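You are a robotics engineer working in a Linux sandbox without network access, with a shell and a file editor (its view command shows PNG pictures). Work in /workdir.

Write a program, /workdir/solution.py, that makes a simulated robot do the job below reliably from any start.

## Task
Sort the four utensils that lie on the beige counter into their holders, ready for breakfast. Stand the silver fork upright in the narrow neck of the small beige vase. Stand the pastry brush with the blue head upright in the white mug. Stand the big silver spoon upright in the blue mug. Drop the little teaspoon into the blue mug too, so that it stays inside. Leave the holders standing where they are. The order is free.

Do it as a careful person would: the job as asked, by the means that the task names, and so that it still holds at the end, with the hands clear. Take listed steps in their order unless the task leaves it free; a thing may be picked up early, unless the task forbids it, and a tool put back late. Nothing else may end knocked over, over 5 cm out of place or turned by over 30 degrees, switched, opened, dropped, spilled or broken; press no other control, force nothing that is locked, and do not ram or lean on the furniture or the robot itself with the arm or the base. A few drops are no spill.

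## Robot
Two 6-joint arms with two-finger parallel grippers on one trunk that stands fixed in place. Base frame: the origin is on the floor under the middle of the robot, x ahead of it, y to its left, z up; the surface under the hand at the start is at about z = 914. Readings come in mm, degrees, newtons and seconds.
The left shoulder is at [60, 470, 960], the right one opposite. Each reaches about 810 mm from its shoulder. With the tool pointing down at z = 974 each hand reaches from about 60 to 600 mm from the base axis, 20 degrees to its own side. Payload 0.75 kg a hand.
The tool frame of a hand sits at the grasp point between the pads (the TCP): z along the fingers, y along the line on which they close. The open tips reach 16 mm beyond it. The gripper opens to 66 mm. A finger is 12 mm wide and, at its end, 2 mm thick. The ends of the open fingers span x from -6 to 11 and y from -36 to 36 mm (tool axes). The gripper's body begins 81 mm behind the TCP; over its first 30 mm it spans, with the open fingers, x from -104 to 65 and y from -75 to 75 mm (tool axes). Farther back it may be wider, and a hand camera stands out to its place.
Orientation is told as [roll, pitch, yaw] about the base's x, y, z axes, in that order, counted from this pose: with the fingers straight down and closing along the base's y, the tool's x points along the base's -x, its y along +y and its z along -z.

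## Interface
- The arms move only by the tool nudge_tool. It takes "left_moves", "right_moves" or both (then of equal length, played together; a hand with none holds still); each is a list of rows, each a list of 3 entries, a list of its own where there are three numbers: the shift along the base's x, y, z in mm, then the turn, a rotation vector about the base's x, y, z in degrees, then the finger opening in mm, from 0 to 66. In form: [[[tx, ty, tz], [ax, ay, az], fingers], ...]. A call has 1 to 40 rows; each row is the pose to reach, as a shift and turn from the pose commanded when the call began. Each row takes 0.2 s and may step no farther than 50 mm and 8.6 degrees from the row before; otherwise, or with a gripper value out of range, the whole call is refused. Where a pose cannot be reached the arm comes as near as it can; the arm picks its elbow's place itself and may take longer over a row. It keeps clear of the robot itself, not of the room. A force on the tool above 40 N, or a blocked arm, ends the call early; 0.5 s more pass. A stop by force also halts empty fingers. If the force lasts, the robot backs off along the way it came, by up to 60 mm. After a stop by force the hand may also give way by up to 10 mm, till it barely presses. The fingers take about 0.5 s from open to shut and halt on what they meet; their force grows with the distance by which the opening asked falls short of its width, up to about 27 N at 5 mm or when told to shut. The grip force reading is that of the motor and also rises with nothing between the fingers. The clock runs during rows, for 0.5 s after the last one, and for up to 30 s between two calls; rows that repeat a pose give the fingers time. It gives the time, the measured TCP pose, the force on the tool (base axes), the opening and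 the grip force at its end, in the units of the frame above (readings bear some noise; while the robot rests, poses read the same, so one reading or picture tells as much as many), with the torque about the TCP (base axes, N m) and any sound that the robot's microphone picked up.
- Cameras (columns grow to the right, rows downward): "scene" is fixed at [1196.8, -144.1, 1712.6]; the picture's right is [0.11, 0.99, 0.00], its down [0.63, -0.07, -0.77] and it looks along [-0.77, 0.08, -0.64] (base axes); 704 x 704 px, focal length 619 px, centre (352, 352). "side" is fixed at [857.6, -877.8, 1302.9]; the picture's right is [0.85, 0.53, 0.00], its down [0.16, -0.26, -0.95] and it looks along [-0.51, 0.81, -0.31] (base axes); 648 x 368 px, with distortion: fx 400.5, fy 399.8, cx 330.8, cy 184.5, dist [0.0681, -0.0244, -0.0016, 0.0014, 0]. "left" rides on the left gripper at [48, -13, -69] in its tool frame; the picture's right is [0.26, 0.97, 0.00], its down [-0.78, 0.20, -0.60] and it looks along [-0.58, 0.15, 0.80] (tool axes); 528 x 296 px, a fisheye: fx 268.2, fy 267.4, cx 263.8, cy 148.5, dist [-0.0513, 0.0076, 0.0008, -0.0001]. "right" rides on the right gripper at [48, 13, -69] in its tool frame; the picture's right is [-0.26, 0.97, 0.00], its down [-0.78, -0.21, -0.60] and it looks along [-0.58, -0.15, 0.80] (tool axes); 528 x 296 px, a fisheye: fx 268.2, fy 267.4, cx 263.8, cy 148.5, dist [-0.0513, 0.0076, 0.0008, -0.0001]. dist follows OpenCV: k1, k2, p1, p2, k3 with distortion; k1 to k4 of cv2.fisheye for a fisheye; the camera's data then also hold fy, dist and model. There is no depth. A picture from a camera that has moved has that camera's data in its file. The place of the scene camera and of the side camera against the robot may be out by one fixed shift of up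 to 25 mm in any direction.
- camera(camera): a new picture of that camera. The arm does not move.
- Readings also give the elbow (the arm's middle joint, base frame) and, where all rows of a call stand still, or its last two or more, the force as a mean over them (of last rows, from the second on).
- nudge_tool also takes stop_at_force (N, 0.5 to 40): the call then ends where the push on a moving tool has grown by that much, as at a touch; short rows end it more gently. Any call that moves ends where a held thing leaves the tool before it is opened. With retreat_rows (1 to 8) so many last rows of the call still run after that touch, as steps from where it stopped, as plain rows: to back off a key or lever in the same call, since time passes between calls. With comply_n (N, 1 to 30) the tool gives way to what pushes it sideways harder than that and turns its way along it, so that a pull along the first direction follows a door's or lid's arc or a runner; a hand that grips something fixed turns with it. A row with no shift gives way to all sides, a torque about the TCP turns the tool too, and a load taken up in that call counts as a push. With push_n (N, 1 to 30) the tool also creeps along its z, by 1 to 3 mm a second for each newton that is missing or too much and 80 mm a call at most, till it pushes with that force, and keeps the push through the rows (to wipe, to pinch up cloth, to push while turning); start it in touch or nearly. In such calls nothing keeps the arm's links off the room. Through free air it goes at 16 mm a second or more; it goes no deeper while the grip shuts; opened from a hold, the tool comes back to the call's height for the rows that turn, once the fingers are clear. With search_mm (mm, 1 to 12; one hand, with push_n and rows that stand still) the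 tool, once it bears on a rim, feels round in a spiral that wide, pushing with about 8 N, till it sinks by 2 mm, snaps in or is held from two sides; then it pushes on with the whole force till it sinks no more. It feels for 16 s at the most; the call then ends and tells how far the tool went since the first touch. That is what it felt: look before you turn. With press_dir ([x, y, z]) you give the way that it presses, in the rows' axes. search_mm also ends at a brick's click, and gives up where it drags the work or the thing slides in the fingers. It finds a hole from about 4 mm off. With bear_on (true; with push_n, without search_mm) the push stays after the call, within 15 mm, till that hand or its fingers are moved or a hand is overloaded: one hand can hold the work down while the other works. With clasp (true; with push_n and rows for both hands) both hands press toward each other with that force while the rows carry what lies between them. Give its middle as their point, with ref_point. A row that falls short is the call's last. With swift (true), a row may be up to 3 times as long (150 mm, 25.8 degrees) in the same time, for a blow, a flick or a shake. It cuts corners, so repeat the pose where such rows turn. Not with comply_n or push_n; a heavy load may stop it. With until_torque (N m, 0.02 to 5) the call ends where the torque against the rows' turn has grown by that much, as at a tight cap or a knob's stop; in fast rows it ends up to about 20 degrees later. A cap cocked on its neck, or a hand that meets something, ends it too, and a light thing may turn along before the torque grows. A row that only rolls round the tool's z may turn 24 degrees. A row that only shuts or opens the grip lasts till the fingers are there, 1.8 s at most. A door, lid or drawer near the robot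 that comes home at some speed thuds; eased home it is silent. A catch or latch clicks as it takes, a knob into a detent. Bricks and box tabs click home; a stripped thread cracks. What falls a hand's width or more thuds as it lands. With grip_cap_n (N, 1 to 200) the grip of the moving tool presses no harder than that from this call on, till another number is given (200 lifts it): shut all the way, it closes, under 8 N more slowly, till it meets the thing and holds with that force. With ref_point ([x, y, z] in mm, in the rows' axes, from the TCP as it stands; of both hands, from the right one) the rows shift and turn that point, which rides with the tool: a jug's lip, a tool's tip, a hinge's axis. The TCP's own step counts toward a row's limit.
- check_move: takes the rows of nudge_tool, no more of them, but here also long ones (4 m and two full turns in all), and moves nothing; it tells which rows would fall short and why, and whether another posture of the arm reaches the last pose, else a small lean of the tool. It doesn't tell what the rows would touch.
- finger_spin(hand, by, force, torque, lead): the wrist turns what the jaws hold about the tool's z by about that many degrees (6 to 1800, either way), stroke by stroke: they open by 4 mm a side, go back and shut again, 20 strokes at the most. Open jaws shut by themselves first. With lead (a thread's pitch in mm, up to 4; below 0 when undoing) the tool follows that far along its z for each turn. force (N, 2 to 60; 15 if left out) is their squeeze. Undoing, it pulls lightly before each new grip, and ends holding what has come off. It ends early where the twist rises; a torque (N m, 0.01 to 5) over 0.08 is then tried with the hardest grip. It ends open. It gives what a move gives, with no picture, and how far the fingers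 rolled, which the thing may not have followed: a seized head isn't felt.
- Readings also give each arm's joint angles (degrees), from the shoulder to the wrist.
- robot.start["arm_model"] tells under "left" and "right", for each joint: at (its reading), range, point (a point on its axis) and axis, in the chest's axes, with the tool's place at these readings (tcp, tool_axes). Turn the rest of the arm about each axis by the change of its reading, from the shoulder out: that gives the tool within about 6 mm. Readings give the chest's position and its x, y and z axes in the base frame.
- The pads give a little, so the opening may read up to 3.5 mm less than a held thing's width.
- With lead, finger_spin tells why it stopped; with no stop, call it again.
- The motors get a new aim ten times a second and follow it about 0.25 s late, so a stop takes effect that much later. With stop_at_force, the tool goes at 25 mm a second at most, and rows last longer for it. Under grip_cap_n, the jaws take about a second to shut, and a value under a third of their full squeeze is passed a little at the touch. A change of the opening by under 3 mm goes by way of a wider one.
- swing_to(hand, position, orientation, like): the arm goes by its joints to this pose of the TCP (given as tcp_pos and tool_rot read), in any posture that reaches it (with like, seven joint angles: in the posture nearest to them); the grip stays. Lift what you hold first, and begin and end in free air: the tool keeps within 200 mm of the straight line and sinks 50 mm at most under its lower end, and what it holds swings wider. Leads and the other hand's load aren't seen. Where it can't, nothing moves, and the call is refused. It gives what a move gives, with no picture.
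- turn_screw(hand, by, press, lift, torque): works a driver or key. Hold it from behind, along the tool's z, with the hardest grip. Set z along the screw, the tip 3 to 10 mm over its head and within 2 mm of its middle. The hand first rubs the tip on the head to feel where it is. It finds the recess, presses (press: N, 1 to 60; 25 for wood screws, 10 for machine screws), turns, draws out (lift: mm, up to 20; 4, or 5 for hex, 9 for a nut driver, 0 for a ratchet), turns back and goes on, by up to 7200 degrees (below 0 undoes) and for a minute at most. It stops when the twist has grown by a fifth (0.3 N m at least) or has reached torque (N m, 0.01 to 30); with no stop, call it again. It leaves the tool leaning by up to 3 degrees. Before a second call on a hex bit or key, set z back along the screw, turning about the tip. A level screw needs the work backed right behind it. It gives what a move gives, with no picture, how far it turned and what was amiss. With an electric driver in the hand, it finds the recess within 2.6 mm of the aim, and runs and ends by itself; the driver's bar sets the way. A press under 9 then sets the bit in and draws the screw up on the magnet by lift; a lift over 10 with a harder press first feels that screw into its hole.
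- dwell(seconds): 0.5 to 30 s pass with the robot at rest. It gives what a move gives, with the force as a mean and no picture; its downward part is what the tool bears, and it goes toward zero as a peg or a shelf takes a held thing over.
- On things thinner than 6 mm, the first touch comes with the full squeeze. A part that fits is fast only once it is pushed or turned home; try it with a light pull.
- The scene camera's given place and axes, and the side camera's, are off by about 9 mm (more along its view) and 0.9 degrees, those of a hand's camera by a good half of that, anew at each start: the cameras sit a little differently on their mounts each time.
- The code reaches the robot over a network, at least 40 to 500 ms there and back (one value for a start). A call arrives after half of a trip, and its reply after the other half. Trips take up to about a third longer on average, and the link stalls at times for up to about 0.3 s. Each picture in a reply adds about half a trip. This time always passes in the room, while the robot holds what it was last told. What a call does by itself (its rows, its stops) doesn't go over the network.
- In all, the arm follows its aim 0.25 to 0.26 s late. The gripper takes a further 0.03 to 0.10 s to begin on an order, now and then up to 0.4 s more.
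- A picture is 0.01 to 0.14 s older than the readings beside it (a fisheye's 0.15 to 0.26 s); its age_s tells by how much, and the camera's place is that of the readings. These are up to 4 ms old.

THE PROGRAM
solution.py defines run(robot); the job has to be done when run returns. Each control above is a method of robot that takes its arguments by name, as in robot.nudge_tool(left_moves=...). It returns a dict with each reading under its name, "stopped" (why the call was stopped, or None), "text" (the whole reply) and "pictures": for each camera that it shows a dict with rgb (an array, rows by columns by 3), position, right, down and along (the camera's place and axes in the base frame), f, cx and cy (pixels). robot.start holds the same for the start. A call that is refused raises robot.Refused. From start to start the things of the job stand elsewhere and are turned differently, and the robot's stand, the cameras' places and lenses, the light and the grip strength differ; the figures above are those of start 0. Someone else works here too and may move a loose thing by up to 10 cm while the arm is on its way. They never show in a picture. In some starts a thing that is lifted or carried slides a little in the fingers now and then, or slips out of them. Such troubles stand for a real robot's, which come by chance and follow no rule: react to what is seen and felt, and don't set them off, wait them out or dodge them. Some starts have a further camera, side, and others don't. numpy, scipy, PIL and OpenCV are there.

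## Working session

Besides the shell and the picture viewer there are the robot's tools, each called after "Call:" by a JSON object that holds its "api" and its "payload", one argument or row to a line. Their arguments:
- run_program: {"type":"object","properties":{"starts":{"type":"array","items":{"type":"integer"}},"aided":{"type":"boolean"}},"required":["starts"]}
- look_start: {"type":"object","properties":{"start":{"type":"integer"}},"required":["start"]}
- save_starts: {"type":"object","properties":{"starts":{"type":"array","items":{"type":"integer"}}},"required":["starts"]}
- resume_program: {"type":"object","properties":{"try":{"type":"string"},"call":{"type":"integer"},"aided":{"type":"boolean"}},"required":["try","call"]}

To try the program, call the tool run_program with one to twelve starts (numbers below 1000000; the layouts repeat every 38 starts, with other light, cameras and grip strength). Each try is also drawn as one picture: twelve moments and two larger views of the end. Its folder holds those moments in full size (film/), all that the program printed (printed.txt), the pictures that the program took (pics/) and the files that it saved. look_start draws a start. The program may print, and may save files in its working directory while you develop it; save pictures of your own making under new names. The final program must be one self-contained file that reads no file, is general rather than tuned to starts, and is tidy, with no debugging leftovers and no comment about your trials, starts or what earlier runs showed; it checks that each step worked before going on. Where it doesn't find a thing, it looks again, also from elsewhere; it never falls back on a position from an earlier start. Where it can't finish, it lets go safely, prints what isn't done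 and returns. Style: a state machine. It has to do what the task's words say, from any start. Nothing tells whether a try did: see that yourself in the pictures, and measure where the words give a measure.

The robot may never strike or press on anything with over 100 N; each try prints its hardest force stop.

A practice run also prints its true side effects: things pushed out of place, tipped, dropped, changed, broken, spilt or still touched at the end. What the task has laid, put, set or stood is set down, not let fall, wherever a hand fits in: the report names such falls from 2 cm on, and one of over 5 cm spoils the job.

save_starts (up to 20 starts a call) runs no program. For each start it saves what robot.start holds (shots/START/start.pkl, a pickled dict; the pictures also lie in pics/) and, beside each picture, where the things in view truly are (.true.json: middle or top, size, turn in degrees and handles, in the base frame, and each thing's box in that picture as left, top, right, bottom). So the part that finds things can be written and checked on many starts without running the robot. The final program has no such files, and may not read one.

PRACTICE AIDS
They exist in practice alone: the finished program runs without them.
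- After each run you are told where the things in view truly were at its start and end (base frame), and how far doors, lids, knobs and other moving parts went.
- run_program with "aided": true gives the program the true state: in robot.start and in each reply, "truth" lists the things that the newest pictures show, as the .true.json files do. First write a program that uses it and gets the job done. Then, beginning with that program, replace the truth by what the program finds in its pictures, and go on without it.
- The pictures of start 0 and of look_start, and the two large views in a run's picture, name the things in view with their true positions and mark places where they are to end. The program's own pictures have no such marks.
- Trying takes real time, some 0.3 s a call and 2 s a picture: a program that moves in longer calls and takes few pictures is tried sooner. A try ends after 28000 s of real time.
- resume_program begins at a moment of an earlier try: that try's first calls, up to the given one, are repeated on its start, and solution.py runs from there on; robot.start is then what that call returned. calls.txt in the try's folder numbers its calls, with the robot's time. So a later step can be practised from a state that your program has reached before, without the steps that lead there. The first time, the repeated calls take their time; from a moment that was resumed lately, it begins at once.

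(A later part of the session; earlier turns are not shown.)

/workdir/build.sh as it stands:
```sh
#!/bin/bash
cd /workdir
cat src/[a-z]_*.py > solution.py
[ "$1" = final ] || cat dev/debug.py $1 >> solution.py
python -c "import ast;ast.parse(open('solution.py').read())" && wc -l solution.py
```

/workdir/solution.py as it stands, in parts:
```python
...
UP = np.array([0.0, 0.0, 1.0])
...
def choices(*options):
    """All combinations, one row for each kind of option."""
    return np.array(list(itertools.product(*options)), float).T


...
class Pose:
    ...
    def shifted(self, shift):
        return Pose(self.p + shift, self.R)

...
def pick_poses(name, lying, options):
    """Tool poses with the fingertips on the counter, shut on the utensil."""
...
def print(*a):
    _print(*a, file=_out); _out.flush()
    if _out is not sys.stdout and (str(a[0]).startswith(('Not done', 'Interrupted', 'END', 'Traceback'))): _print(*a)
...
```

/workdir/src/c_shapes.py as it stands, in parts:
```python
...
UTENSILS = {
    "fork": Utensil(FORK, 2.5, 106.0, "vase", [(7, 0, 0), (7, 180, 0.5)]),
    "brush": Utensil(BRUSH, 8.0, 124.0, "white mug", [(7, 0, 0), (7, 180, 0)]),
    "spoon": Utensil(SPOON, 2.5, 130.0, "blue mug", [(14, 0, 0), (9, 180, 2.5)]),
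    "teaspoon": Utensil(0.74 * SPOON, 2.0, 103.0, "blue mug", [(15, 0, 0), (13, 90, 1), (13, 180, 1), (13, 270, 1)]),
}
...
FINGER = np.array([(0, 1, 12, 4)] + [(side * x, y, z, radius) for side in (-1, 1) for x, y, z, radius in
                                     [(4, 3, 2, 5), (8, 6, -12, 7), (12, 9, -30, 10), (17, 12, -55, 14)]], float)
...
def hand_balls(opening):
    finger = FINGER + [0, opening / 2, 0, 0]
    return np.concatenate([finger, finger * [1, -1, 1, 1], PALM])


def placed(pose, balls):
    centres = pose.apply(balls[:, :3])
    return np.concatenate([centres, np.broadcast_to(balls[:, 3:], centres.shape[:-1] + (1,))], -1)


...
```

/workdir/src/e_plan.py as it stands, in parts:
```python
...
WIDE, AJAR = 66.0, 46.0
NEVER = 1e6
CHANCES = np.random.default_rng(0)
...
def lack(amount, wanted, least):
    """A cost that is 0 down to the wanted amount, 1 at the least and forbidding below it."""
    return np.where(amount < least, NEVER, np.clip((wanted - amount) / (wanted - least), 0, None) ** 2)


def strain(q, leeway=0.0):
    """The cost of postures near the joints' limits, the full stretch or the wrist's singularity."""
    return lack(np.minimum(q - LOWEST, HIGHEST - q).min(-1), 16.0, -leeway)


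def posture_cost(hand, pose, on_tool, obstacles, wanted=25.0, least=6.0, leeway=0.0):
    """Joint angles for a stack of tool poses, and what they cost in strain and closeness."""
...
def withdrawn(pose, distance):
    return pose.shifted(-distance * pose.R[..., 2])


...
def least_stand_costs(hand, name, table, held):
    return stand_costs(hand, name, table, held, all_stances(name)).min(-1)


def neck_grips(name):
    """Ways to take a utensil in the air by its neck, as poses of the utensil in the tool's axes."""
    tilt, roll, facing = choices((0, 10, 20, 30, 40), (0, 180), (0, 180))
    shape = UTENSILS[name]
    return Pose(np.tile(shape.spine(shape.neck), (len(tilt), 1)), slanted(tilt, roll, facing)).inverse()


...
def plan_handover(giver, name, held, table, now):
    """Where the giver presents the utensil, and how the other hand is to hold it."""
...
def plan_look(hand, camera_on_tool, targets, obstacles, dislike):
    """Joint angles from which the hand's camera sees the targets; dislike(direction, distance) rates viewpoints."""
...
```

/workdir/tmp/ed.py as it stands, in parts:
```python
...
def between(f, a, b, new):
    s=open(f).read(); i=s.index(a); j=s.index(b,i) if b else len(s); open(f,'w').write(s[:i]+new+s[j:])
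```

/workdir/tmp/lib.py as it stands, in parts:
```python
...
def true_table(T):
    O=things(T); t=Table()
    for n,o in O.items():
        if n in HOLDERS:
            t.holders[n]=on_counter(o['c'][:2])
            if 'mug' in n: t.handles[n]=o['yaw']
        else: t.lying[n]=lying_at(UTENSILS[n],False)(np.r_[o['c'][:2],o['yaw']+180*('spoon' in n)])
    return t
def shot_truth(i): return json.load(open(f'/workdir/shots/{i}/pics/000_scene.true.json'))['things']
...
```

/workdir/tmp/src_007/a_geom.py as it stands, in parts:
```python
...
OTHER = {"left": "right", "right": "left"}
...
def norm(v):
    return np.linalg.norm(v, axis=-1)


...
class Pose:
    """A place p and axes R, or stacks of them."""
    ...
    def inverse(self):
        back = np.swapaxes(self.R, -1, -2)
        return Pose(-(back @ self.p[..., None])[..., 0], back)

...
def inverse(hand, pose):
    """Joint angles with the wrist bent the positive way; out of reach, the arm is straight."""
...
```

```bash
cd /workdir && cat src/d_sight.py; cat dev/debug.py; cat tmp/dry.sh
```

```text
# --------------------------------------------------------------------- sight

LIGHT_AND_TINT = np.float32([[0.33, -1.0], [0.34, 0.0], [0.33, 1.0]])
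CHANCE = 0.15
STEPS = np.array(list(itertools.product(np.linspace(-1, 1, 5), repeat=3)))


def edge_field(rgb, sigma, mask=None):
    """Doubled direction of the picture's edges; about 1 long on a clear edge of any contrast."""
    layers = blur(np.log(rgb.astype(np.float32) + 25) @ LIGHT_AND_TINT, sigma)
    slope = cv2.Scharr(layers, -1, 1, 0) + 1j * cv2.Scharr(layers, -1, 0, 1)
    doubled, power = (slope ** 2).sum(2), (abs(slope) ** 2).sum(2)
    grain = np.median(power if mask is None else power[mask])
    doubled = doubled / (blur(power, 2.5 * sigma) + 6 * grain + 1e-6)
    return np.dstack([doubled.real, doubled.imag]).astype(np.float32)


def own_fingers(view):
    light = view.rgb.max(2)
    dark = (light < 0.45 * np.percentile(light, 90)) & (view.rgb[..., 2] < 1.35 * view.rgb[..., 0] + 8.0)
    dark = grow(~grow(~dark, 4), 4)
    _, parts = cv2.connectedComponents(dark.astype(np.uint8))
    return grow(np.isin(parts, parts[-1]) & dark, 4)


def cover(view, solids):
    """How far each pixel sees before the robot or one of the convex solids is in the way."""
    if "cover" not in view.cache:
        depth = np.full(view.rgb.shape[:2], 1e4, np.float32)
        far = norm(view.robot[:, :3] - view.pose.p)
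        for k in np.argsort(-far):
            if (view.robot[k, :3] - view.pose.p) @ view.pose.R[:, 2] > 0.3 * far[k]:
                radius = (view.robot[k, 3] + 3) / far[k] * view.focal[0] + 2
                cv2.circle(depth, view.project(view.robot[k, :3]).astype(int).tolist(), int(radius),
                           float(far[k] - view.robot[k, 3] / 2), -1)
        if view.name in HANDS:
            depth[own_fingers(view)] = 0
        depth[:3] = depth[-3:] = depth[:, :3] = depth[:, -3:] = 0
        view.cache["cover"] = depth
    depth = view.cache["cover"].copy()
    for solid in solids:
        if ((solid - view.pose.p) @ view.pose.R[:, 2]).min() > 0:
            patch = np.zeros(depth.shape, np.uint8)
            cv2.fillConvexPoly(patch, cv2.convexHull(view.project(solid).round().astype(np.int32)), 1)
            patch = grow(patch, 2)
            depth[patch] = np.minimum(depth[patch], norm(solid - view.pose.p).min() - 20)
    return depth


def is_blue(rgb):
    return rgb[..., 2] > 1.15 * rgb[..., 0] + 4.0


def is_red(rgb):
    return (rgb[..., 0] > 1.7 * rgb[..., 1]) & (rgb[..., 2] > 0.6 * rgb[..., 1])


@dataclass
class Sighting:
    pose: Pose
    quality: float
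    seen: float
    values: np.ndarray = None


class Evidence:
    """What some views tell about a thing that is near the given pose.

    If the thing may be in a holder, `mouth` gives the middle and the radius of that holder's opening.
    """

    def __init__(self, views, outline, pose, solids, mouth=None):
        self.parts, self.mouth = [], mouth
        for view in views:
            ends, depth = outline(view, pose), cover(view, solids)
            middles = pose.apply(ends.mean(0))
            far = norm(middles - view.pose.p)
            if (sample(depth, view.project(middles), cv2.INTER_NEAREST) > far).mean() > 0.1:
                self.parts.append((view, ends, depth, far))

    def through_mouth(self, view, points):
        """Whether the points are above the rim, or seen through the opening."""
        middle, radius = self.mouth
        depth, sight = middle[2] - points[..., 2:], view.pose.p - points
        crossing = points + sight * depth / np.maximum(sight[..., 2:], 1.0)
        return (depth[..., 0] < 0) | ((norm(crossing - middle) < radius) & (depth[..., 0] < 2 * radius))

    def measure(self, poses, slack):
        """For each pose: how well edges run along its outline, and how much of that is in sight."""
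        agreement = seen = np.zeros(len(poses.p))
        for view, ends, depth, far in self.parts:
            pixel = far.mean() / view.focal[0]
            sigma = max(0.7, round(slack / pixel * 2) / 2)
            if sigma not in view.cache:
                view.cache[sigma] = edge_field(view.rgb, sigma)
            first, last = view.project(poses.apply(ends[0])), view.project(poses.apply(ends[1]))
            u, v = np.moveaxis(unit(last - first), -1, 0)
            edges = sample(view.cache[sigma], (first + last) / 2)
            along = np.tanh(edges[..., 0] * (v * v - u * u) - edges[..., 1] * 2 * u * v)
            shown = (sample(depth, (first + last) / 2, cv2.INTER_NEAREST) > far) * 1.5 / (0.3 + pixel)
            if self.mouth:
                shown *= self.through_mouth(view, poses.apply(ends.mean(0)))
            agreement, seen = agreement + (along * shown).mean(1), seen + shown.mean(1)
        return agreement, seen

    def scores(self, poses, slack):
        agreement, seen = self.measure(poses, slack)
        return agreement - CHANCE * seen

    def climb(self, pose_of, start, spans):
        """Refines parameters, three at a time, as far as the views give a reason to; and tells what is then seen."""
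        values, blocks = start, []
        for first in range(0, len(spans), 3):
            blocks.append(np.unique(STEPS @ np.eye(3, len(spans), first), axis=0) * spans)
        for scale, slack in ((1.0, 2.5), (0.5, 1.5), (0.25, 1.0), (0.1, 1.0)):
            for steps in blocks:
                trials = values + scale * steps
                values = trials[np.argmax(self.scores(pose_of(trials), slack) - 0.01 * norm((trials - start) / spans) ** 2)]
        agreement, seen = self.measure(pose_of(values[None]), 1.0)
        return Sighting(pose_of(values), agreement[0] / (seen[0] + 0.1), seen[0], values)

    def search(self, pose_of, trials, spans, expected, doubt=np.inf):
        """Refines what is expected and the most promising of many trials; those must be clearly better to win."""
        def surprise(values):
            return 0.02 * norm((values - expected) / doubt) ** 2

        found, scores = [self.climb(pose_of, expected, spans)], self.scores(pose_of(trials), 2.5) - surprise(trials)
        for _ in range(5):
            start = trials[scores.argmax()]
            found.append(self.climb(pose_of, start, spans))
            scores[abs((trials - start) / spans).max(1) < 1.6] = -np.inf
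        weights = np.array([(one.quality - CHANCE) * one.seen - surprise(one.values) for one in found])
        return found[weights.argmax() if weights.max() > 1.25 * weights[0] + 0.08 else 0]

    def share(self, test, points):
        """The part of these points' sightings whose colour passes the test; a middling one if they are hidden."""
        passed, seen = 0.1, 0.3
        for view, _, depth, _ in self.parts:
            pixels = view.project(points(view))
            shown = sample(depth, pixels, cv2.INTER_NEAREST) > norm(points(view) - view.pose.p)
            passed, seen = passed + (shown & test(sample(view.rgb, pixels))).sum(), seen + shown.sum()
        return passed / seen


def from_above(views, chart, height, solids, feature):
    """A feature of all views, laid together on a level plane; steep and near views count most."""
    points = chart.points(COUNTER + height)
    total, weights = np.zeros((2,) + chart.shape + (1,), np.float32)
    for view in views:
        pixels, far = view.project(points), norm(points - view.pose.p)
        shown = sample(cover(view, solids), pixels, cv2.INTER_NEAREST) > far
        if shown.sum() > 200:
            steep = (view.pose.p[2] - points[..., 2]) / far
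            weight = (shown * steep ** 2 / (0.5 + far / view.focal[0]))[..., None].astype(np.float32)
            total, weights = total + weight * feature(view, pixels, shown), weights + weight
    return total / (weights + 0.03)


def level_edges(view, pixels, shown):
    return np.tanh(edge_field(sample(view.rgb, pixels), 0.8, shown))


def level_stains(view, pixels, shown):
    """How much darker or greyer than the counter around it each place is."""
    rgb = sample(blur(view.rgb, 0.8), pixels)
    usual = np.median(rgb[shown], axis=0).astype(np.uint8)
    around = cv2.medianBlur(np.where(shown[..., None], rgb, usual), 31)
    light, tint = np.moveaxis(np.log((rgb + 25.0) / (around + 25.0)) @ LIGHT_AND_TINT, -1, 0)
    return np.clip(np.maximum(-2.5 * light, 0) + np.maximum(3 * tint, -tint) - 0.15, 0, 1)[..., None].astype(np.float32)


def rim_kernel(shape, step):
    size = int(max(shape.lips) / step) + 4
    x, y = np.mgrid[-size:size + 1, -size:size + 1] * step + 1e-6
    band = sum(np.exp(-((np.hypot(x, y) - radius) / 2.0) ** 2) for radius in shape.lips) / (x * x + y * y)
    return np.dstack([band * (y * y - x * x), band * 2 * x * y]).astype(np.float32)


def stain_kernel(shape, step, yaw):
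    size = int(shape.length / 2 / step) + 7
    x, y = np.mgrid[-size:size + 1, -size:size + 1] * step
    s, aside = x * cosd(yaw) + y * sind(yaw) + shape.length / 2, abs(y * cosd(yaw) - x * sind(yaw))
    outside = np.maximum(aside - shape.half_width(s), abs(s - shape.length / 2) - shape.length / 2)
    weight = 1 / (5 + shape.half_width(s))
    inner, margin = np.clip(1 - outside / 3, 0, 1) * weight, ((outside > 6) & (outside < 18)) * weight
    return (inner / inner.sum() - margin / margin.sum())[..., None].astype(np.float32)


def likely_places(image, chart, kernels, count):
    """The (x, y, yaw) at which the kernels, given by their yaw, answer best."""
    yaws, places = np.array(list(kernels)), []
    scores = np.array([sum(cv2.filter2D(image[..., k], -1, kernel[..., k], borderType=cv2.BORDER_CONSTANT)
                           for k in range(kernel.shape[2])) for kernel in kernels.values()])
    for _ in range(count):
        k, i, j = np.unravel_index(scores.argmax(), scores.shape)
        places.append(np.array([*chart.xy[i, j], yaws[k]]))
        offset = chart.points(0.0) - [*chart.xy[i, j], 0.0]
        apart = (norm(offset) > 25) & ((norm(offset) > 100) | (norm(np.cross(offset, heading(yaws[k]))) > 15) | (len(yaws) == 1))
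        scores[abs(wrap(yaws - yaws[k])) < 45] *= apart
    return places


def counter_edge(scene):
    """The x at which the counter begins."""
    chart = Chart(3.0, (150.0, -500.0), (700.0, 500.0))
    rgb = sample(scene.rgb, scene.project(chart.points())).astype(np.float32)
    usual = np.median(rgb[-60:][rgb[-60:].max(2) > 0], axis=0)
    pale = (rgb > 0.62 * usual).all(2).mean(1)
    return chart.xy[3 + np.argmax(pale[6:] - pale[:-6]), 0, 0]


def upright_at(xy):
    return Pose(on_counter(xy), np.broadcast_to(np.eye(3), xy.shape[:-1] + (3, 3)))


def fit_holder(name, views, xy, solids):
    shape = HOLDERS[name]
    evidence = Evidence(views, lambda view, pose: shape.outline(view, pose.p), upright_at(xy), solids)
    found = evidence.climb(upright_at, xy, [6.0, 6.0])
    place = found.pose.p

    def wall(view):
        facing = heading(bearing(view.pose.p - place) + np.linspace(-50, 50, 5))
        return place + np.concatenate([shape.radius * facing + height * UP for height in (25, 45, 65)])

    if name == "timer":
        found.quality *= min(1.0, 2 * evidence.share(is_red, lambda view: place + ring(20, 58, 8)))
    else:
        blue = min(1.0, 3 * evidence.share(is_blue, wall))
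        found.quality *= blue if name == "blue mug" else 1 - blue
    return found


def find_holder(name, views, chart, solids):
    shape = HOLDERS[name]
    edges = from_above(views, chart, shape.height, solids, level_edges)
    places = likely_places(edges, chart, {0: rim_kernel(shape, chart.step)}, 4)
    return max((fit_holder(name, views, place[:2], solids) for place in places), key=lambda found: found.quality)


def find_handle(views, place, solids):
    """The direction in which a mug's handle points."""
    arcs = [HANDLE[:, :3] + [0, aside, 0] + out * unit(HANDLE[:, :3] - [40, 0, 52]) for aside, out in ((-6, 0), (6, 0), (0, -5), (0, 5))]
    ends = np.concatenate([pieces(arc, 8.0) for arc in arcs], 1)
    yaws = np.arange(0.0, 360.0, 4.0)
    whole = np.concatenate([ends @ about(2, yaw).T for yaw in (0, 90, 180, 270)], 1)
    evidence = Evidence(views, lambda view, pose: whole, upright_at(place[:2]), solids)
    evidence.parts = [(view, ends, depth, np.full(ends.shape[1], far.max())) for view, _, depth, far in evidence.parts]
    return yaws[evidence.scores(Pose(np.tile(place, (len(yaws), 1)), about(2, yaws)), 1.5).argmax()]


def lying_at(shape, face_down):
    """Poses of a utensil on the counter from (x, y, yaw) of its middle."""
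    rest = Pose([-shape.length / 2, 0, 0], np.eye(3))
    if face_down:
        s, _, height, _ = shape.sections.T
        slopes = np.linspace(-0.2, 0.2, 81)
        tops = (height - slopes[:, None] * (s - shape.length / 2)).max(1)
        slope = slopes[tops.argmin()]
        rest = Pose(rest.p + (tops.min() - slope * shape.length / 2 + shape.thickness / 2) * UP,
                    about(1, -np.degrees(np.arctan(slope))) @ about(0, 180.0))
    return lambda place: Pose(on_counter(place[..., :2]), about(2, place[..., 2])) @ rest


def place_of(name, lying):
    return np.r_[lying.point([UTENSILS[name].length / 2, 0, 0])[:2], bearing(lying.R[:, 0])]


def fit_lying(name, views, place, solids, face_down=False):
    shape = UTENSILS[name]
    lying, axes = lying_at(shape, face_down), about(2, place[2])
    evidence = Evidence(views, shape.outline, lying(place), solids)
    found = evidence.climb(lambda change: lying(place + change @ axes.T), np.zeros(3), [12.0, 6.0, 4.0])
    head = found.pose.apply(shape.spine(shape.length * np.linspace(0.77, 0.95, 8)))
    blue = min(1.0, 2 * evidence.share(is_blue, lambda view: head))
    found.quality *= 0.5 + 0.5 * blue if name == "brush" else 1 - 0.3 * blue
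    return found


def overlap(name, pose, other, other_pose):
    """Whether two utensils would lie along each other."""
    apart = cdist(pose.apply(UTENSILS[name].balls[:, :3]), other_pose.apply(UTENSILS[other].balls[:, :3]))
    return (apart.min(1) < 14).mean() > 0.35


def find_lying(names, views, chart, solids, known, sides):
    """The utensils' likeliest poses, apart from each other and from those known."""
    stains, options = from_above(views, chart, 8.0, solids, level_stains), []
    for name in names:
        kernels = {yaw: stain_kernel(UTENSILS[name], chart.step, yaw) for yaw in range(0, 360, 6)}
        found = [max((fit_lying(name, views, place, solids, side) for side in sides), key=lambda one: one.quality)
                 for place in likely_places(stains, chart, kernels, 8)]
        options.append([(name, one) for one in found if not any(overlap(name, one.pose, *other) for other in known.items())]
                       + [(name, Sighting(Pose(len(options) * 1e3 * UP, np.eye(3)), 0.0, 0.0))])
    clashes = {(id(a), id(b)) for first, second in itertools.combinations(options, 2)
               for a, b in itertools.product(first, second) if overlap(a[0], a[1].pose, b[0], b[1].pose)}
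    return dict(max(itertools.product(*options), key=lambda chosen: sum(one.quality for _, one in chosen)
                    - sum((id(a), id(b)) in clashes for a, b in itertools.combinations(chosen, 2))))


def mouth_of(name, place):
    holder = HOLDERS[UTENSILS[name].holder]
    return place + holder.height * UP, holder.lips[0] - 2


def between_pads(name, held):
    """The point of a held utensil's spine at which the pads grip it, in the tool's axes."""
    spine = held.apply(UTENSILS[name].spine(np.arange(UTENSILS[name].length)))
    return spine[norm((spine - [0.0, 0.0, 8.0]) * [1.0, 0.0, 0.3]).argmin()]


def fit_held(name, views, tool, held, place, solids):
    """The utensil's pose in the tool's axes, where it may have slid and swung between the pads."""
    closing, along, pivot = np.array([0.0, 1.0, 0.0]), unit(held.R[:, 0] * [1, 0, 1]), between_pads(name, held)
    across = np.cross(along, closing)

    def pose_of(change):
        aside, skew, roll, slide, shift, swing = np.moveaxis(change[..., None], -2, 0)
        turned = Pose(pivot + aside * closing, turn(swing * closing) @ turn(skew * across + roll * along))
        return tool @ turned @ Pose(held.p - pivot + slide * along + shift * across, held.R)

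    evidence = Evidence(views, UTENSILS[name].outline, tool @ held, solids, mouth_of(name, place))
    trials = choices((-3, 0, 3), (0,), (0,), np.arange(-24, 25, 6), np.arange(-6, 7, 3), np.arange(-44, 45, 2)).T
    found = evidence.search(pose_of, trials, [3.0, 2.0, 8.0, 5.0, 3.0, 2.0], np.zeros(6), [5, 4, 20, 10, 5, 15])
    return replace(found, pose=tool.inverse() @ found.pose)


def rolled(name, held, roll):
    """A held utensil's pose, turned about its length between the pads."""
    pivot = Pose(between_pads(name, held), np.eye(3))
    return pivot.adjusted(np.r_[0, 0, 0, roll * held.R[:, 0]]) @ pivot.inverse() @ held


def fit_standing(name, views, place, solids, stance):
    """The pose of a utensil that stands in its holder, where it was last in the given stance."""
    shape, holder = UTENSILS[name], HOLDERS[UTENSILS[name].holder]
    evidence = Evidence(views, shape.outline, leaning(name, place, stance), solids, mouth_of(name, place))
    most = np.degrees(np.arctan((holder.bore + holder.radius - 5) / holder.depth)) + 3
    trials = choices(np.arange(0, 360, 6), np.arange(2, most, 2), np.arange(0, 360, 45)).T
    return evidence.search(lambda trial: leaning(name, place, np.moveaxis(trial, -1, 0)),
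                           trials, [6.0, 2.0, 25.0], stance[:3])


# ===== practice only =====
import sys, pickle, time, traceback, os
np.set_printoptions(suppress=True, linewidth=200, precision=1)
LOG = []
_out = open('debug.txt', 'w') if 'DRY' not in globals() else sys.stdout; _print = print
def print(*a):
    _print(*a, file=_out); _out.flush()
    if _out is not sys.stdout and (str(a[0]).startswith(('Not done', 'Interrupted', 'END', 'Traceback'))): _print(*a)
def _things(T):
    o = {}; mugs = sorted([t for t in T if t['name'] == 'mug'], key=lambda t: t['centre'][1])
    for t in T:
        if 'size' in t: o[{'small vase': 'vase', 'pastry brush': 'brush'}.get(t['name'], t['name'])] = t
    return o
class Proxy:
    def __init__(s, r):
        s.r = r; s.start = r.start; s.Refused = r.Refused; LOG.append(('start', {}, r.start)); s.n = 0; s.truth = r.start.get('truth')
    def __getattr__(s, name):
        def call(**k):
            r = getattr(s.r, name)(**k); s.n += 1
            q = {a: b for a, b in r.items() if a != 'pictures'}
            q['pictures'] = {c: {**p, 'rgb': cv2.imencode('.png', np.ascontiguousarray(p['rgb']))[1]} for c, p in r.get('pictures', {}).items()}
            LOG.append((name, k, q))
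            if r.get('truth'): s.truth = r['truth']
            if r.get('stopped'): print('   [%d] STOPPED' % s.n, r['stopped'])
            return r
        return call
def _wrap(cls, name, after=None, before=None):
    f = getattr(cls, name) if not isinstance(cls, dict) else cls[name]
    def g(*a, **k):
        if before: before(*a, **k)
        r = f(*a, **k)
        if after: after(r, *a, **k)
        return r
    g.__name__ = name
    if isinstance(cls, dict): cls[name] = g
    else: setattr(cls, name, g)
T0 = time.time(); JOB = [None]
def _n(): return JOB[0].body.robot.n
def _pp(P): return (P.p.copy(), P.R.copy())
def _enter(state):
    def before(job):
        JOB[0] = job
        print('[%d] t=%.0f real=%.0f cpu=%.0f %s %s %s %s' % (_n(), job.body.reading['time'], time.time() - T0, time.process_time(), state.upper(), job.name, job.hand, job.option if state in ('approach', 'grasp') else job.stances.get(job.name)))
        LOG.append(('state', dict(state=state, name=job.name, hand=job.hand, option=job.option, held=job.held and _pp(job.held), errors=job.body.calibration.errors.copy(),
                                  holders=dict(job.table.holders), handles=dict(job.table.handles), edge=job.table.edge, lying={n: _pp(p) for n, p in job.table.lying.items()},
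                                  standing={n: _pp(p) for n, p in job.table.standing.items()}), {}))
    return before
for _s in ('survey choose search approach grasp route hand_over set_down carry watch aim lower release verify recover report review give_up').split():
    if hasattr(Job, _s): _wrap(Job, _s, before=_enter(_s))
def _truth(name, pose):
    T = JOB[0].body.robot.truth
    t = _things(T).get(name) if T else None
    if not t: return ''
    c = pose.apply(UTENSILS[name].edge[0]); c = pose.point((UTENSILS[name].edge[0].min(0) + UTENSILS[name].edge[0].max(0)) / 2)
    d = unit(np.array(t['centre']) - t['handles'][0])
    return ' | vs truth dc %s z %s/%s tilt %s yaw %s (%.0f,%.0f)' % (c - t['centre'], np.array([f(pose.apply(UTENSILS[name].edge[0])[:, 2]) for f in (min, max)]), t['foot_top_z'], t['tilt'], t['yaw'], np.degrees(np.arcsin(pose.R[2, 0])), bearing(pose.R[:, 0]))
def _held(r, name, views, tool, held, place, solids):
    sh = UTENSILS[name]
    print('   [%d] held q=%.2f seen=%.1f foot moved %s tcp-in-utensil %s w=%.1f%s' % (_n(), r.quality, r.seen, r.pose.p - held.p, r.pose.inverse().p, JOB[0].body.width(JOB[0].hand), _truth(name, tool @ r.pose)))
    LOG.append(('held', dict(name=name, tool=_pp(tool), held=_pp(held), found=_pp(r.pose), quality=r.quality, n=len(views), hand=JOB[0].hand), {}))
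_wrap(globals(), 'fit_held', _held)
def _stand(r, name, views, place, solids, stance):
    line = unit(r.pose.R @ (UTENSILS[name].spine(UTENSILS[name].neck) - UTENSILS[name].spine(0.0)))
    print('   [%d] standing %s %s q=%.2f seen=%.1f lean %.0f az %.0f%s' % (_n(), name, stance[:3], r.quality, r.seen, np.degrees(np.arccos(line[2])), bearing(line), _truth(name, r.pose)))
    LOG.append(('standing', dict(name=name, found=_pp(r.pose), quality=r.quality, n=len(views), place=place, stance=stance), {}))
_wrap(globals(), 'fit_standing', _stand)
_wrap(globals(), 'find_lying', lambda r, *a: [print('   [%d] found %s q=%.2f seen=%.1f at %s up %.0f%s' % (_n(), n, s.quality, s.seen, place_of(n, s.pose), s.pose.R[2, 2], _truth(n, s.pose))) for n, s in r.items()])
_wrap(globals(), 'find_holder', lambda r, n, *a: print('   [%d] found %s q=%.2f seen=%.1f at %s' % (_n(), n, r.quality, r.seen, r.pose.p[:2])))
_wrap(globals(), 'plan_pick', lambda r, n, l, t, d=True, whim=0: d and print('   plan', n, r))
_wrap(Job, 'track_holders', lambda r, job, v: print('   [%d] holders' % _n(), {n[:5]: p[:2].round().tolist() for n, p in job.table.holders.items()}, 'unseen', set(job.table.holders) - r[0] or '', 'MOVED %s %s' % (r[1], job.table.handles) if r[1] else ''))
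_wrap(Body, 'learn', lambda r, b, v: print('   calib ties', len(b.calibration.ties), b.calibration.errors if len(v) > 4 else ''))
def _reach(r, b, hand, pose, *a):
    t = b.tool(hand); print('   [%d] reach %s %s err %s %.1f F %s w %.1f' % (_n(), hand[0], pose.p, t.p - pose.p, norm(turn_vector(t.R @ pose.R.T)), b.reading[hand + '_contact_force'], b.width(hand)))
_wrap(Body, 'reach', _reach)
_wrap(Body, 'touch_down', _reach)
_wrap(Body, 'nudge', lambda r, b, h, p: sys._getframe(2).f_code.co_name != 'reach' and _reach(r, b, h, p))
def _glide(r, b, ways):
    for h, w in ways.items(): print('   [%d] glide %s vias %d to %s err %s' % (_n(), h[0], len(w) - 1, np.round(w[-1]), b.tool(h).p - forward(h, np.array(w[-1])).p))
_wrap(Body, 'glide', _glide)
_wrap(Body, 'play', lambda r, b, aims: LOG.append(('played', {h: (inverse(h, b.arms[h].command), b.arms[h].q.copy()) for h in aims}, {})))
_wrap(Body, 'grip', lambda r, b, h, *o: print('   [%d] grip %s %.0f -> %.1f/%.1f F %s z %.1f' % (_n(), h[0], o[-1], b.width(h), b.squeeze(h), b.reading[h + '_contact_force'], b.tool(h).p[2])))
_wrap(Job, 'see_lying', lambda r, job, v: print('   [%d] lying q=%.2f%s' % (_n(), r, _truth(job.name, job.table.lying[job.name]))))
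_run = run
def run(robot):
    try:
        globals().get('variant', lambda r: 0)(robot)
        _run(Proxy(robot))
    except Exception:
        print(traceback.format_exc())
    finally:
        import resource; print('END real=%.0f cpu=%.0f mem=%.0f' % (time.time() - T0, time.process_time(), resource.getrusage(0).ru_maxrss / 1e3))
        pickle.dump(LOG, open('log.pkl', 'wb'))
python tmp/fake.py "$@" > tmp/o1.txt; grep -E "=====|plan |Interr|Not done|Trace|Error|HAND_OVER|SET_DOWN|RELEASE" tmp/o1.txt | sed -e 's/np.float64//; s/Pick(cost=//; s/, hand=/ /; s/, option=array//; s/\(\.[0-9]\)[0-9]*/\1/g; s/\[[0-9]*\] t=.*cpu=[0-9]* //; s/RELEASE [a-z]* [a-z]*/>/; s/HAND_OVER.*/HAND/; s/[.,]* \+/ /g' | tr -d "()'" | paste -sd' ' | sed 's/=====/\n/g; s/ plan//g; s/right/R/g; s/left/L/g; s/\.\]/]/g' | cut -c1-330
```

```bash
cd /workdir && PYTHONPATH=tmp python - <<'E'
from ed import *
between('src/e_plan.py', 'def plan_handover(', 'def plan_look(', '''def plan_handover(giver, name, held, table, now):
    """Where the giver presents the utensil, and how the other hand is to hold it."""
    taker, obstacles, count, palm = OTHER[giver], table.obstacles(name), 60000, 2 * len(FINGER)
    grips = neck_grips(name)
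    one, other = hand_balls(AJAR)[:, None], placed(held @ grips.inverse(), hand_balls(AJAR))[:, None]
    gaps = norm(one[..., :3] - other[..., :3]) - one[..., 3] - other[..., 3]
    onward = (least_stand_costs(taker, name, table, grips) + 2 * lack(gaps.min((1, 2)), 35.0, 12.0)
              + 2 * lack(gaps[:, palm:, palm:].min((1, 2)), 130.0, 50.0))
    if onward.min() >= NEVER:
        return None
    which = CHANCES.choice(np.flatnonzero(onward < NEVER), count)
    giving = Pose(CHANCES.uniform([table.edge + 90, -200, 1080], [620, 200, 1250], (count, 3)),
                  Rotation.random(count, random_state=CHANCES).as_matrix())
    taking = giving @ held @ grips[which].inverse()
    cost = onward[which] + strain(inverse(giver, giving)) + strain(inverse(taker, taking))
    cost += (giving.p[:, 2] - 1080) / 300 + lack(giving.p[:, 0] - table.edge, 200.0, 60.0)
    cost += abs(inverse(giver, giving) - now).sum(1) / 600
    few = np.argsort(cost)[:600]
    giving, taking, cost = giving[few], taking[few], cost[few]
    carried = np.concatenate([hand_balls(AJAR), placed(held, UTENSILS[name].balls)])
    for back in (0.0, 70.0):
        cost += posture_cost(giver, withdrawn(giving, back), carried, obstacles, 70.0, 35.0)[1]
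        cost += posture_cost(taker, withdrawn(taking, back), hand_balls(AJAR), obstacles, 70.0, 35.0)[1]
    best = cost.argmin()
    return (giving[best], grips[which[few[best]]]) if cost[best] < NEVER else None


''')
E
cat tmp/ed.py; grep -n "def plan_look" src/e_plan.py; ./build.sh; bash tmp/dry.sh 7 2 3 11
```

```text
def sub(f, a, b, n=1):
    s=open(f).read(); assert s.count(a)>=1, (f,a); assert n!=1 or s.count(a)==1,(f,a,s.count(a)); open(f,'w').write(s.replace(a,b))
def between(f, a, b, new):
    s=open(f).read(); i=s.index(a); j=s.index(b,i) if b else len(s); open(f,'w').write(s[:i]+new+s[j:])
252:def plan_look(hand, camera_on_tool, targets, obstacles, dislike):
1905 solution.py

 7  fork 5.5 R[56 20 0 0] HAND SET_DOWN fork R None  fork 5.4 R[ 56 0 0 180]  fork 5.6 R[ 48 20 0 180] HAND > [300 7 0 0]  brush 0.6 L[124 40 0 180] > [140 7 0 0]  spoon 0.0 L[130 20 0 180] > [90 14 0 0]  teaspoon 2.9 L[103 20 0 180] > [270 13 270 1] 
 2  fork 5.4 R[ 56 0 0 180] HAND > [300 7 0 0]  brush 0.1 R[124 30 0 180] > [100 7 180 0]  spoon 4.8 L[ 80 -20 0 0] HAND > [200 9 180 2.5]  teaspoon 1.7 L[103 20 0 0] > [60 15 0 0] 
 3  fork 0.4 R[106 10 0 0] > [250 7 0 0]  brush 0.0 R[124 10 0 180] > [110 7 180 0]  spoon 4.8 L[ 80 -20 0 0] HAND > [200 9 180 2.5]  teaspoon 2.5 L[103 20 0 180] > [20 13 90 1] 
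 11  fork 5.4 R[ 56 0 0 180] HAND > [120 7 180 0.5]  brush 2.1 R[112 -10 7 0] > [170 7 0 0]  spoon 3.0 L[130 20 13 180] > [100 14 0 0]  teaspoon 2.9 L[103 20 0 180] > [260 13 270 1]
```

```bash
cd /workdir && grep -n -A30 "HAND_OVER" tmp/o1.txt | head -70; cat tmp/fake.py
```

```text
29:[19] t=68 real=1 cpu=3 HAND_OVER fork right None
30-[19] t=68 real=2 cpu=3 SET_DOWN fork right None
31-   [21] glide r vias 1 to [-11.  19.  75.  16.  97.  55.] err [ 0.21  0.55 -0.16]
32-   [22] reach r [ 491.78 -491.89  944.19] err [ 0.04 -0.9  -0.28] 0.1 F 0 w 5.0
33-   [24] reach r [ 491.06 -491.76  930.29] err [-0.09 -0.88 -1.95] 0.3 F 0 w 5.0
34-   [26] grip r 46 -> 46.0/20.0 F 0 z 928.3
35-   [27] reach r [ 478.57 -491.13 1010.29] err [-0.11  0.63  0.27] 0.1 F 0 w 46.0
36-[27] t=86 real=4 cpu=6 CHOOSE fork right None
37-   plan fork Pick(cost=np.float64(5.493193402284121), hand='right', option=array([ 56.,   0.,   0., 180.]))
38-[27] t=86 real=5 cpu=6 APPROACH fork right [ 56.   0.   0. 180.]
39-   [29] glide r vias 0 to [  -2.   11.   85.    0.   84. -117.] err [ 0.17  0.46 -0.14]
40-   [29] lying q=0.70
41-[29] t=93 real=5 cpu=6 CHOOSE fork right None
42-   plan fork Pick(cost=np.float64(5.679294165054083), hand='right', option=array([ 48.,  20.,   0., 180.]))
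43-[29] t=93 real=5 cpu=6 APPROACH fork right [ 48.  20.   0. 180.]
44-   [31] glide r vias 1 to [ 25.  40.  41. -20.  97.  83.] err [ 0.22  0.38 -0.4 ]
45-   [31] lying q=0.70
46-[31] t=101 real=6 cpu=7 GRASP fork right [ 48.  20.   0. 180.]
47-   [32] reach r [ 589.48 -301.75  960.84] err [-0.03  0.    0.  ] 0.0 F 0 w 46.0
48-   [32] lying q=0.70
49-   [33] reach r [ 589.94 -301.54  946.74] err [-0.2   0.22  0.21] 0.1 F 0 w 28.9
50-   [35] reach r [ 589.48 -301.75  932.84] err [-0.47  0.09 -5.51] 0.6 F 0 w 28.9
51-   [36] grip r 0 -> 5.0/20.0 F 0 z 927.3
52-   [37] reach r [ 589.48 -301.75  962.84] err [0.02 0.03 0.43] 0.0 F 0 w 5.0
53-   [38] reach r [ 577.57 -305.53 1012.84] err [ 0.11 -0.27  0.18] 0.1 F 0 w 5.0
54-[38] t=112 real=6 cpu=7 ROUTE fork right None
55:[38] t=112 real=6 cpu=7 HAND_OVER fork right None
56-   [39] glide r vias 0 to [23. 47. 41. 77. 68. 54.] err [ 0.15  0.3  -0.95]
57-   [40] glide l vias 0 to [-36.  27.  67. -76.  35. 123.] err [-0.81 -0.34  0.24]
58-   [40] reach l [ 521.6    -0.16 1139.65] err [-0.81 -0.34  0.24] 0.1 F 0 w 46.0
59-   [41] reach l [ 534.67  -37.11 1131.66] err [ 0.    0.07 -0.1 ] 0.0 F 0 w 46.0
60-   [42] reach l [ 544.46  -64.83 1125.67] err [-0.    0.09 -0.1 ] 0.0 F 0 w 46.0
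61-   [44] grip l 0 -> 5.0/20.0 F 0 z 1125.6
62-   [46] grip r 46 -> 46.0/20.0 F 0 z 1086.3
63-   [47] reach r [ 577.92 -124.25 1099.92] err [-0.21  0.01  0.98] 0.1 F 0 w 46.0
64-   [48] glide r vias 0 to [  0. -19.  91.   0. 108.   0.] err [ 0.04  0.3  -0.07]
65-[48] t=140 real=8 cpu=9 ROUTE fork left None
66-[48] t=140 real=8 cpu=9 CARRY fork left [300.   7.   0.   0.]
67-   [49] glide l vias 0 to [-20.  47.  30. -60.  47.  59.] err [-0.72 -0.28  0.23]
68-[49] t=142 real=8 cpu=10 WATCH fork left [300.   7.   0.   0.]
69-   [50] glide r vias 0 to [ 33.  34.  73. 133.  46.  11.] err [ 0.17  0.24 -0.2 ]
70-[50] t=148 real=9 cpu=10 AIM fork left [300.   7.   0.   0.]
71-   [51] reach l [ 677.17  112.58 1132.49] err [-0.08 -0.04  0.66] 0.1 F 0 w 5.0
72-[51] t=150 real=9 cpu=10 LOWER fork left [300.   7.   0.   0.]
73-   [52] reach l [ 677.17  112.58 1117.49] err [ 0.05 -0.04  0.01] 0.0 F 0 w 5.0
74-   [52] reach l [ 677.17  112.58 1115.49] err [ 0.05 -0.04  2.01] 0.0 F 0 w 5.0
75-   [53] reach l [ 677.17  112.58 1087.49] err [ 0.05 -0.06 -0.  ] 0.0 F 0 w 5.0
76-   [54] reach l [ 676.36  113.99 1053.99] err [ 0.11 -0.05 -0.47] 0.0 F 0 w 5.0
77-   [55] reach l [ 676.06  112.66 1039.77] err [0.88 1.5  0.02] 0.1 F 0 w 5.0
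78-   [57] reach l [ 677.41  112.17 1026.  ] err [ 1.05  1.44 -1.89] 0.2 F 0 w 5.0
79-[57] t=159 real=9 cpu=10 RELEASE fork left [300.   7.   0.   0.]
80-   [59] grip l 11 -> 11.0/20.0 F 0 z 1024.1
81-   [60] grip l 46 -> 46.0/20.0 F 0 z 1024.1
82-   [61] reach l [ 653.58  156.51 1040.47] err [-0.76 -1.51  0.47] 0.2 F 0 w 46.0
83-[61] t=165 real=9 cpu=10 VERIFY fork left [300.   7.   0.   0.]
84-[61] t=165 real=9 cpu=10 CHOOSE fork left [300.   7.   0.]
85-   plan brush Pick(cost=np.float64(0.6757857492058696), hand='left', option=array([124.,  40.,   0., 180.]))
--
217:[19] t=65 real=20 cpu=22 HAND_OVER fork right None
218-   [20] glide r vias 1 to [ 34.  51.  38. 114.  31. -35.] err [ 0.21  0.04 -0.43]
219-   [21] glide l vias 0 to [-16.  37.  54. -86.  72.  19.] err [ 1.02 -0.32 -1.81]
220-   [21] reach l [ 574.89  121.21 1142.33] err [ 1.02 -0.32 -1.81] 0.2 F 0 w 46.0
221-   [22] reach l [ 576.17   81.32 1139.69] err [0.04 0.03 0.03] 0.0 F 0 w 46.0
222-   [23] reach l [ 577.13   51.4  1137.71] err [0.05 0.01 0.02] 0.0 F 0 w 46.0
223-   [25] grip l 0 -> 5.0/20.0 F 0 z 1137.7
224-   [27] grip r 46 -> 46.0/20.0 F 0 z 1150.1
225-   [28] reach r [ 588.11  -33.91 1134.43] err [-0.17 -0.14  0.39] 0.3 F 0 w 46.0
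226-   [29] glide r vias 0 to [  0. -19.  91.   0. 108.   0.] err [ 0.05  0.05 -0.26]
227-[29] t=94 real=24 cpu=25 ROUTE fork left None
228-[29] t=94 real=24 cpu=25 CARRY fork left [300.   7.   0.   0.]
# dry run without physics: kinematic robot, true geometry in place of sight
import sys; sys.path.insert(0,'/workdir/tmp')
DRY=1
exec(open('/workdir/solution.py').read())
from lib import true_table, shot_truth
import lib
class Fake:
    class Refused(Exception): pass
    def __init__(s,i):
        s.start=pickle.load(open(f'/workdir/shots/{i}/start.pkl','rb')); s.cmd={h:read_pose(s.start,h) for h in HANDS}; s.w={h:66 for h in HANDS}; s.t=0; s.T=true_table(shot_truth(i)); s.q={}
    def nudge_tool(s,**k):
        for h in HANDS:
            if h+'_moves' in k:
                R=k[h+'_moves']; assert 0<len(R)<=40; P=[s.cmd[h]]+[s.cmd[h].adjusted(np.r_[r[0],r[1]]) for r in R]
                for a,b in zip(P,P[1:]): assert norm(a.p-b.p)<=50 and norm(turn_vector(a.R@b.R.T))<=8.6,(norm(a.p-b.p),norm(turn_vector(a.R@b.R.T)))
                s.cmd[h]=P[-1]; s.w[h]=max(R[-1][2],5)
        s.t+=.5+.2*len(R); r={'time':s.t,'stopped':None}
        for h in HANDS:
            qc=inverse(h,s.cmd[h]); fr=abs(lag(h,qc,np.ones(6))-lag(h,qc,0.)); mid=qc+lag(h,qc,0.); s.q[h]=np.clip(s.q.get(h,mid),mid-fr,mid+fr); P=forward(h,s.q[h]); r[h+'_tcp_pos']=P.p; r[h+'_tool_rot']=Rotation.from_matrix(P.R@TOOL_DOWN).as_euler('xyz',degrees=True); r[h+'_grip_width']=s.w[h]; r[h+'_contact_force']=0; r[h+'_grip_force']=20
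        return r
def dry(i):
    F=Fake(i); G=globals()
    Body.look=lambda s,*c:[View('scene',F.start['pictures']['scene']) for _ in c]; Body.learn=lambda s,v:None; Calibration.set_reference=lambda s,v:None
    G['counter_edge']=lambda v:min(p.p[0] for p in F.T.lying.values())-30
    def fm(job,v): job.table.holders=F.T.holders; job.table.handles=F.T.handles; job.table.lying={n:Pose(p.p,p.R) for n,p in F.T.lying.items()}
    Job.find_missing=fm; Job.track_holders=lambda j,v:(set(j.table.holders),set())
    G['find_lying']=lambda names,*a:{n:Sighting(Pose(F.T.lying[n].p,F.T.lying[n].R),.7,2) for n in names}
    G['fit_lying']=lambda n,*a:Sighting(Pose(F.T.lying[n].p,F.T.lying[n].R),.7,2)
    G['fit_held']=lambda n,v,t,h,p,s:Sighting(h,.7,2)
    last={}
    rel=Job.release
    def release(j): last[j.name]=j.body.tool(j.hand)@j.held; return rel(j)
    Job.release=release
    G['fit_standing']=lambda n,*a:Sighting(last[n],.7,2,a[-1][:3])
    try: _run(Proxy(F))
    finally: Job.release=rel
for i in sys.argv[1:]: print('=====',i); dry(int(i))
```

```bash
cd /workdir && cat > tmp/t25.py <<'E'
import sys; sys.path.insert(0,'/workdir/tmp')
DRY=1
exec(open('/workdir/solution.py').read())
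from lib import true_table, shot_truth
T=true_table(shot_truth(7)); T.edge=min(p.p[0] for p in T.lying.values())-30
name='fork'; lying=T.lying[name]
palm=2*len(FINGER)
grips=neck_grips(name)
st=least_stand_costs('left',name,T,grips)
print(choices((0, 10, 20, 30, 40), (0, 180), (0, 180)).T.tolist()); print(np.minimum(st,99))
for opt in ([56,20,0,0],[56,20,0,180],[48,20,0,0],[56,0,0,0],[56,-20,0,0],[48,40,0,0],[56,40,0,180]):
    for dz in (0,-5.5):
        tool=pick_poses(name,lying,np.array(opt,float)[:,None])[0].shifted(dz*UP)
        held=tool.inverse()@lying
        one, other = hand_balls(AJAR)[:, None], placed(held @ grips.inverse(), hand_balls(AJAR))[:, None]
        gaps = norm(one[..., :3] - other[..., :3]) - one[..., 3] - other[..., 3]
        print(opt,dz,gaps.min((1,2)).round(), gaps[:,palm:,palm:].min((1,2)).round())
E
python tmp/t25.py
```

```text
[[0.0, 0.0, 0.0], [0.0, 0.0, 180.0], [0.0, 180.0, 0.0], [0.0, 180.0, 180.0], [10.0, 0.0, 0.0], [10.0, 0.0, 180.0], [10.0, 180.0, 0.0], [10.0, 180.0, 180.0], [20.0, 0.0, 0.0], [20.0, 0.0, 180.0], [20.0, 180.0, 0.0], [20.0, 180.0, 180.0], [30.0, 0.0, 0.0], [30.0, 0.0, 180.0], [30.0, 180.0, 0.0], [30.0, 180.0, 180.0], [40.0, 0.0, 0.0], [40.0, 0.0, 180.0], [40.0, 180.0, 0.0], [40.0, 180.0, 180.0]]
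[ 0.89  2.12  1.91 99.    0.66  1.4   1.26  1.66  0.72  0.72  0.88  0.92  1.07  1.07  1.25  1.25 99.   99.    1.57  1.57]
[56, 20, 0, 0] 0 [-73. -73.  17.  17. -71. -71.  15.  15. -48. -54.  14.  14. -53. -54.  13.  13. -55. -57.  13.  13.] [-73. -73. 144. 121. -71. -71. 127. 108. -48. -54. 109.  94. -53. -54.  90.  79. -55. -57.  70.  63.]
[56, 20, 0, 0] -5.5 [-69. -69.  14.  14. -69. -69.  12.  12. -43. -49.  11.  11. -48. -56.  10.  10. -55. -58.   9.   9.] [-69. -69. 139. 116. -69. -69. 122. 103. -43. -49. 104.  89. -48. -56.  85.  74. -55. -58.  65.  58.]
[56, 20, 0, 180] 0 [-74. -74.  17.  17. -72. -72.  16.  16. -38. -56.  15.  15. -33. -53.  14.  14. -29. -56.  14.  14.] [-74. -74. 126. 112. -72. -72. 121. 104. -38. -56. 115.  95. -33. -53. 108.  84. -29. -56. 100.  73.]
[56, 20, 0, 180] -5.5 [-70. -70.  14.  14. -70. -70.  13.  13. -39. -50.  11.  11. -38. -55.  10.  10. -34. -58.  10.  10.] [-70. -70. 121. 107. -70. -70. 116.  98. -39. -50. 110.  89. -38. -55. 103.  79. -34. -58.  94.  68.]
[48, 20, 0, 0] 0 [-78. -78.  23.  23. -64. -64.  21.  21. -44. -50.  20.  20. -56. -60.  19.  19. -50. -63.  18.  18.] [-78. -78. 143. 120. -64. -64. 129. 108. -44. -50. 111.  94. -56. -60.  93.  79. -50. -63.  74.  64.]
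[48, 20, 0, 0] -5.5 [-73. -73.  21.  21. -62. -62.  19.  19. -40. -46.  17.  17. -50. -63.  16.  16. -48. -66.  15.  15.] [-73. -73. 137. 115. -62. -62. 123. 102. -40. -46. 106.  89. -50. -63.  88.  74. -48. -66.  69.  58.]
[56, 0, 0, 0] 0 [-57. -57.  29.  29. -56. -56.  29.  29. -60. -60.  28.  28. -48. -48.  26.  26. -26. -47.  24.  24.] [-57. -57. 139. 158. -56. -56. 152. 148. -60. -60. 160. 137. -48. -48. 143. 124. -26. -47. 124. 110.]
[56, 0, 0, 0] -5.5 [-55. -57.  27.  27. -60. -60.  26.  26. -59. -59.  25.  25. -51. -51.  24.  24. -29. -43.  23.  23.] [-55. -57. 134. 153. -60. -60. 147. 143. -59. -59. 154. 131. -51. -51. 138. 119. -29. -43. 120. 105.]
[56, -20, 0, 0] 0 [-57. -57.  33.  33. -38. -50.  35.  35. -12. -49.  36.  36.   2. -55.  36.  36.   4. -53.  34.  34.] [-57. -57. 131. 140. -38. -50. 146. 160. -12. -49. 159. 179.   2. -55. 171. 169.   4. -53. 179. 157.]
[56, -20, 0, 0] -5.5 [-51. -62.  30.  30. -36. -44.  34.  34. -14. -53.  36.  36.  -4. -53.  35.  35.  -1. -48.  33.  33.] [-51. -62. 126. 135. -36. -44. 141. 155. -14. -53. 155. 174.  -4. -53. 167. 164.  -1. -48. 175. 152.]
[48, 40, 0, 0] 0 [-52. -46.   8.   8. -49. -49.   7.   7. -62. -62.   5.   5. -69. -69.   4.   4. -47. -52.   4.   4.] [-52. -46.  93.  77. -49. -49.  74.  61. -62. -62.  55.  46. -69. -69.  36.  29. -47. -52.  18.  12.]
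[48, 40, 0, 0] -5.5 [-53. -50.   3.   3. -53. -44.   3.   3. -65. -65.   4.   4. -75. -75.   2.   2. -51. -54.   1.   1.] [-53. -50.  87.  72. -53. -44.  69.  56. -65. -65.  50.  40. -75. -75.  31.  23. -51. -54.  14.   6.]
[56, 40, 0, 180] 0 [-59. -54.   2.   2. -48. -46.   1.   1. -61. -61.   1.   1. -68. -68.   1.   1. -47. -47.   1.   1.] [-59. -54. 102.  80. -48. -46.  94.  69. -61. -61.  85.  58. -68. -68.  76.  47. -47. -47.  64.  35.]
[56, 40, 0, 180] -5.5 [-59. -54.  -0.  -0. -53. -47.  -2.  -2. -55. -55.  -3.  -3. -70. -70.  -3.  -3. -51. -51.  -3.  -3.] [-59. -54.  97.  74. -53. -47.  89.  64. -55. -55.  80.  53. -70. -70.  70.  42. -51. -51.  60.  30.]
```

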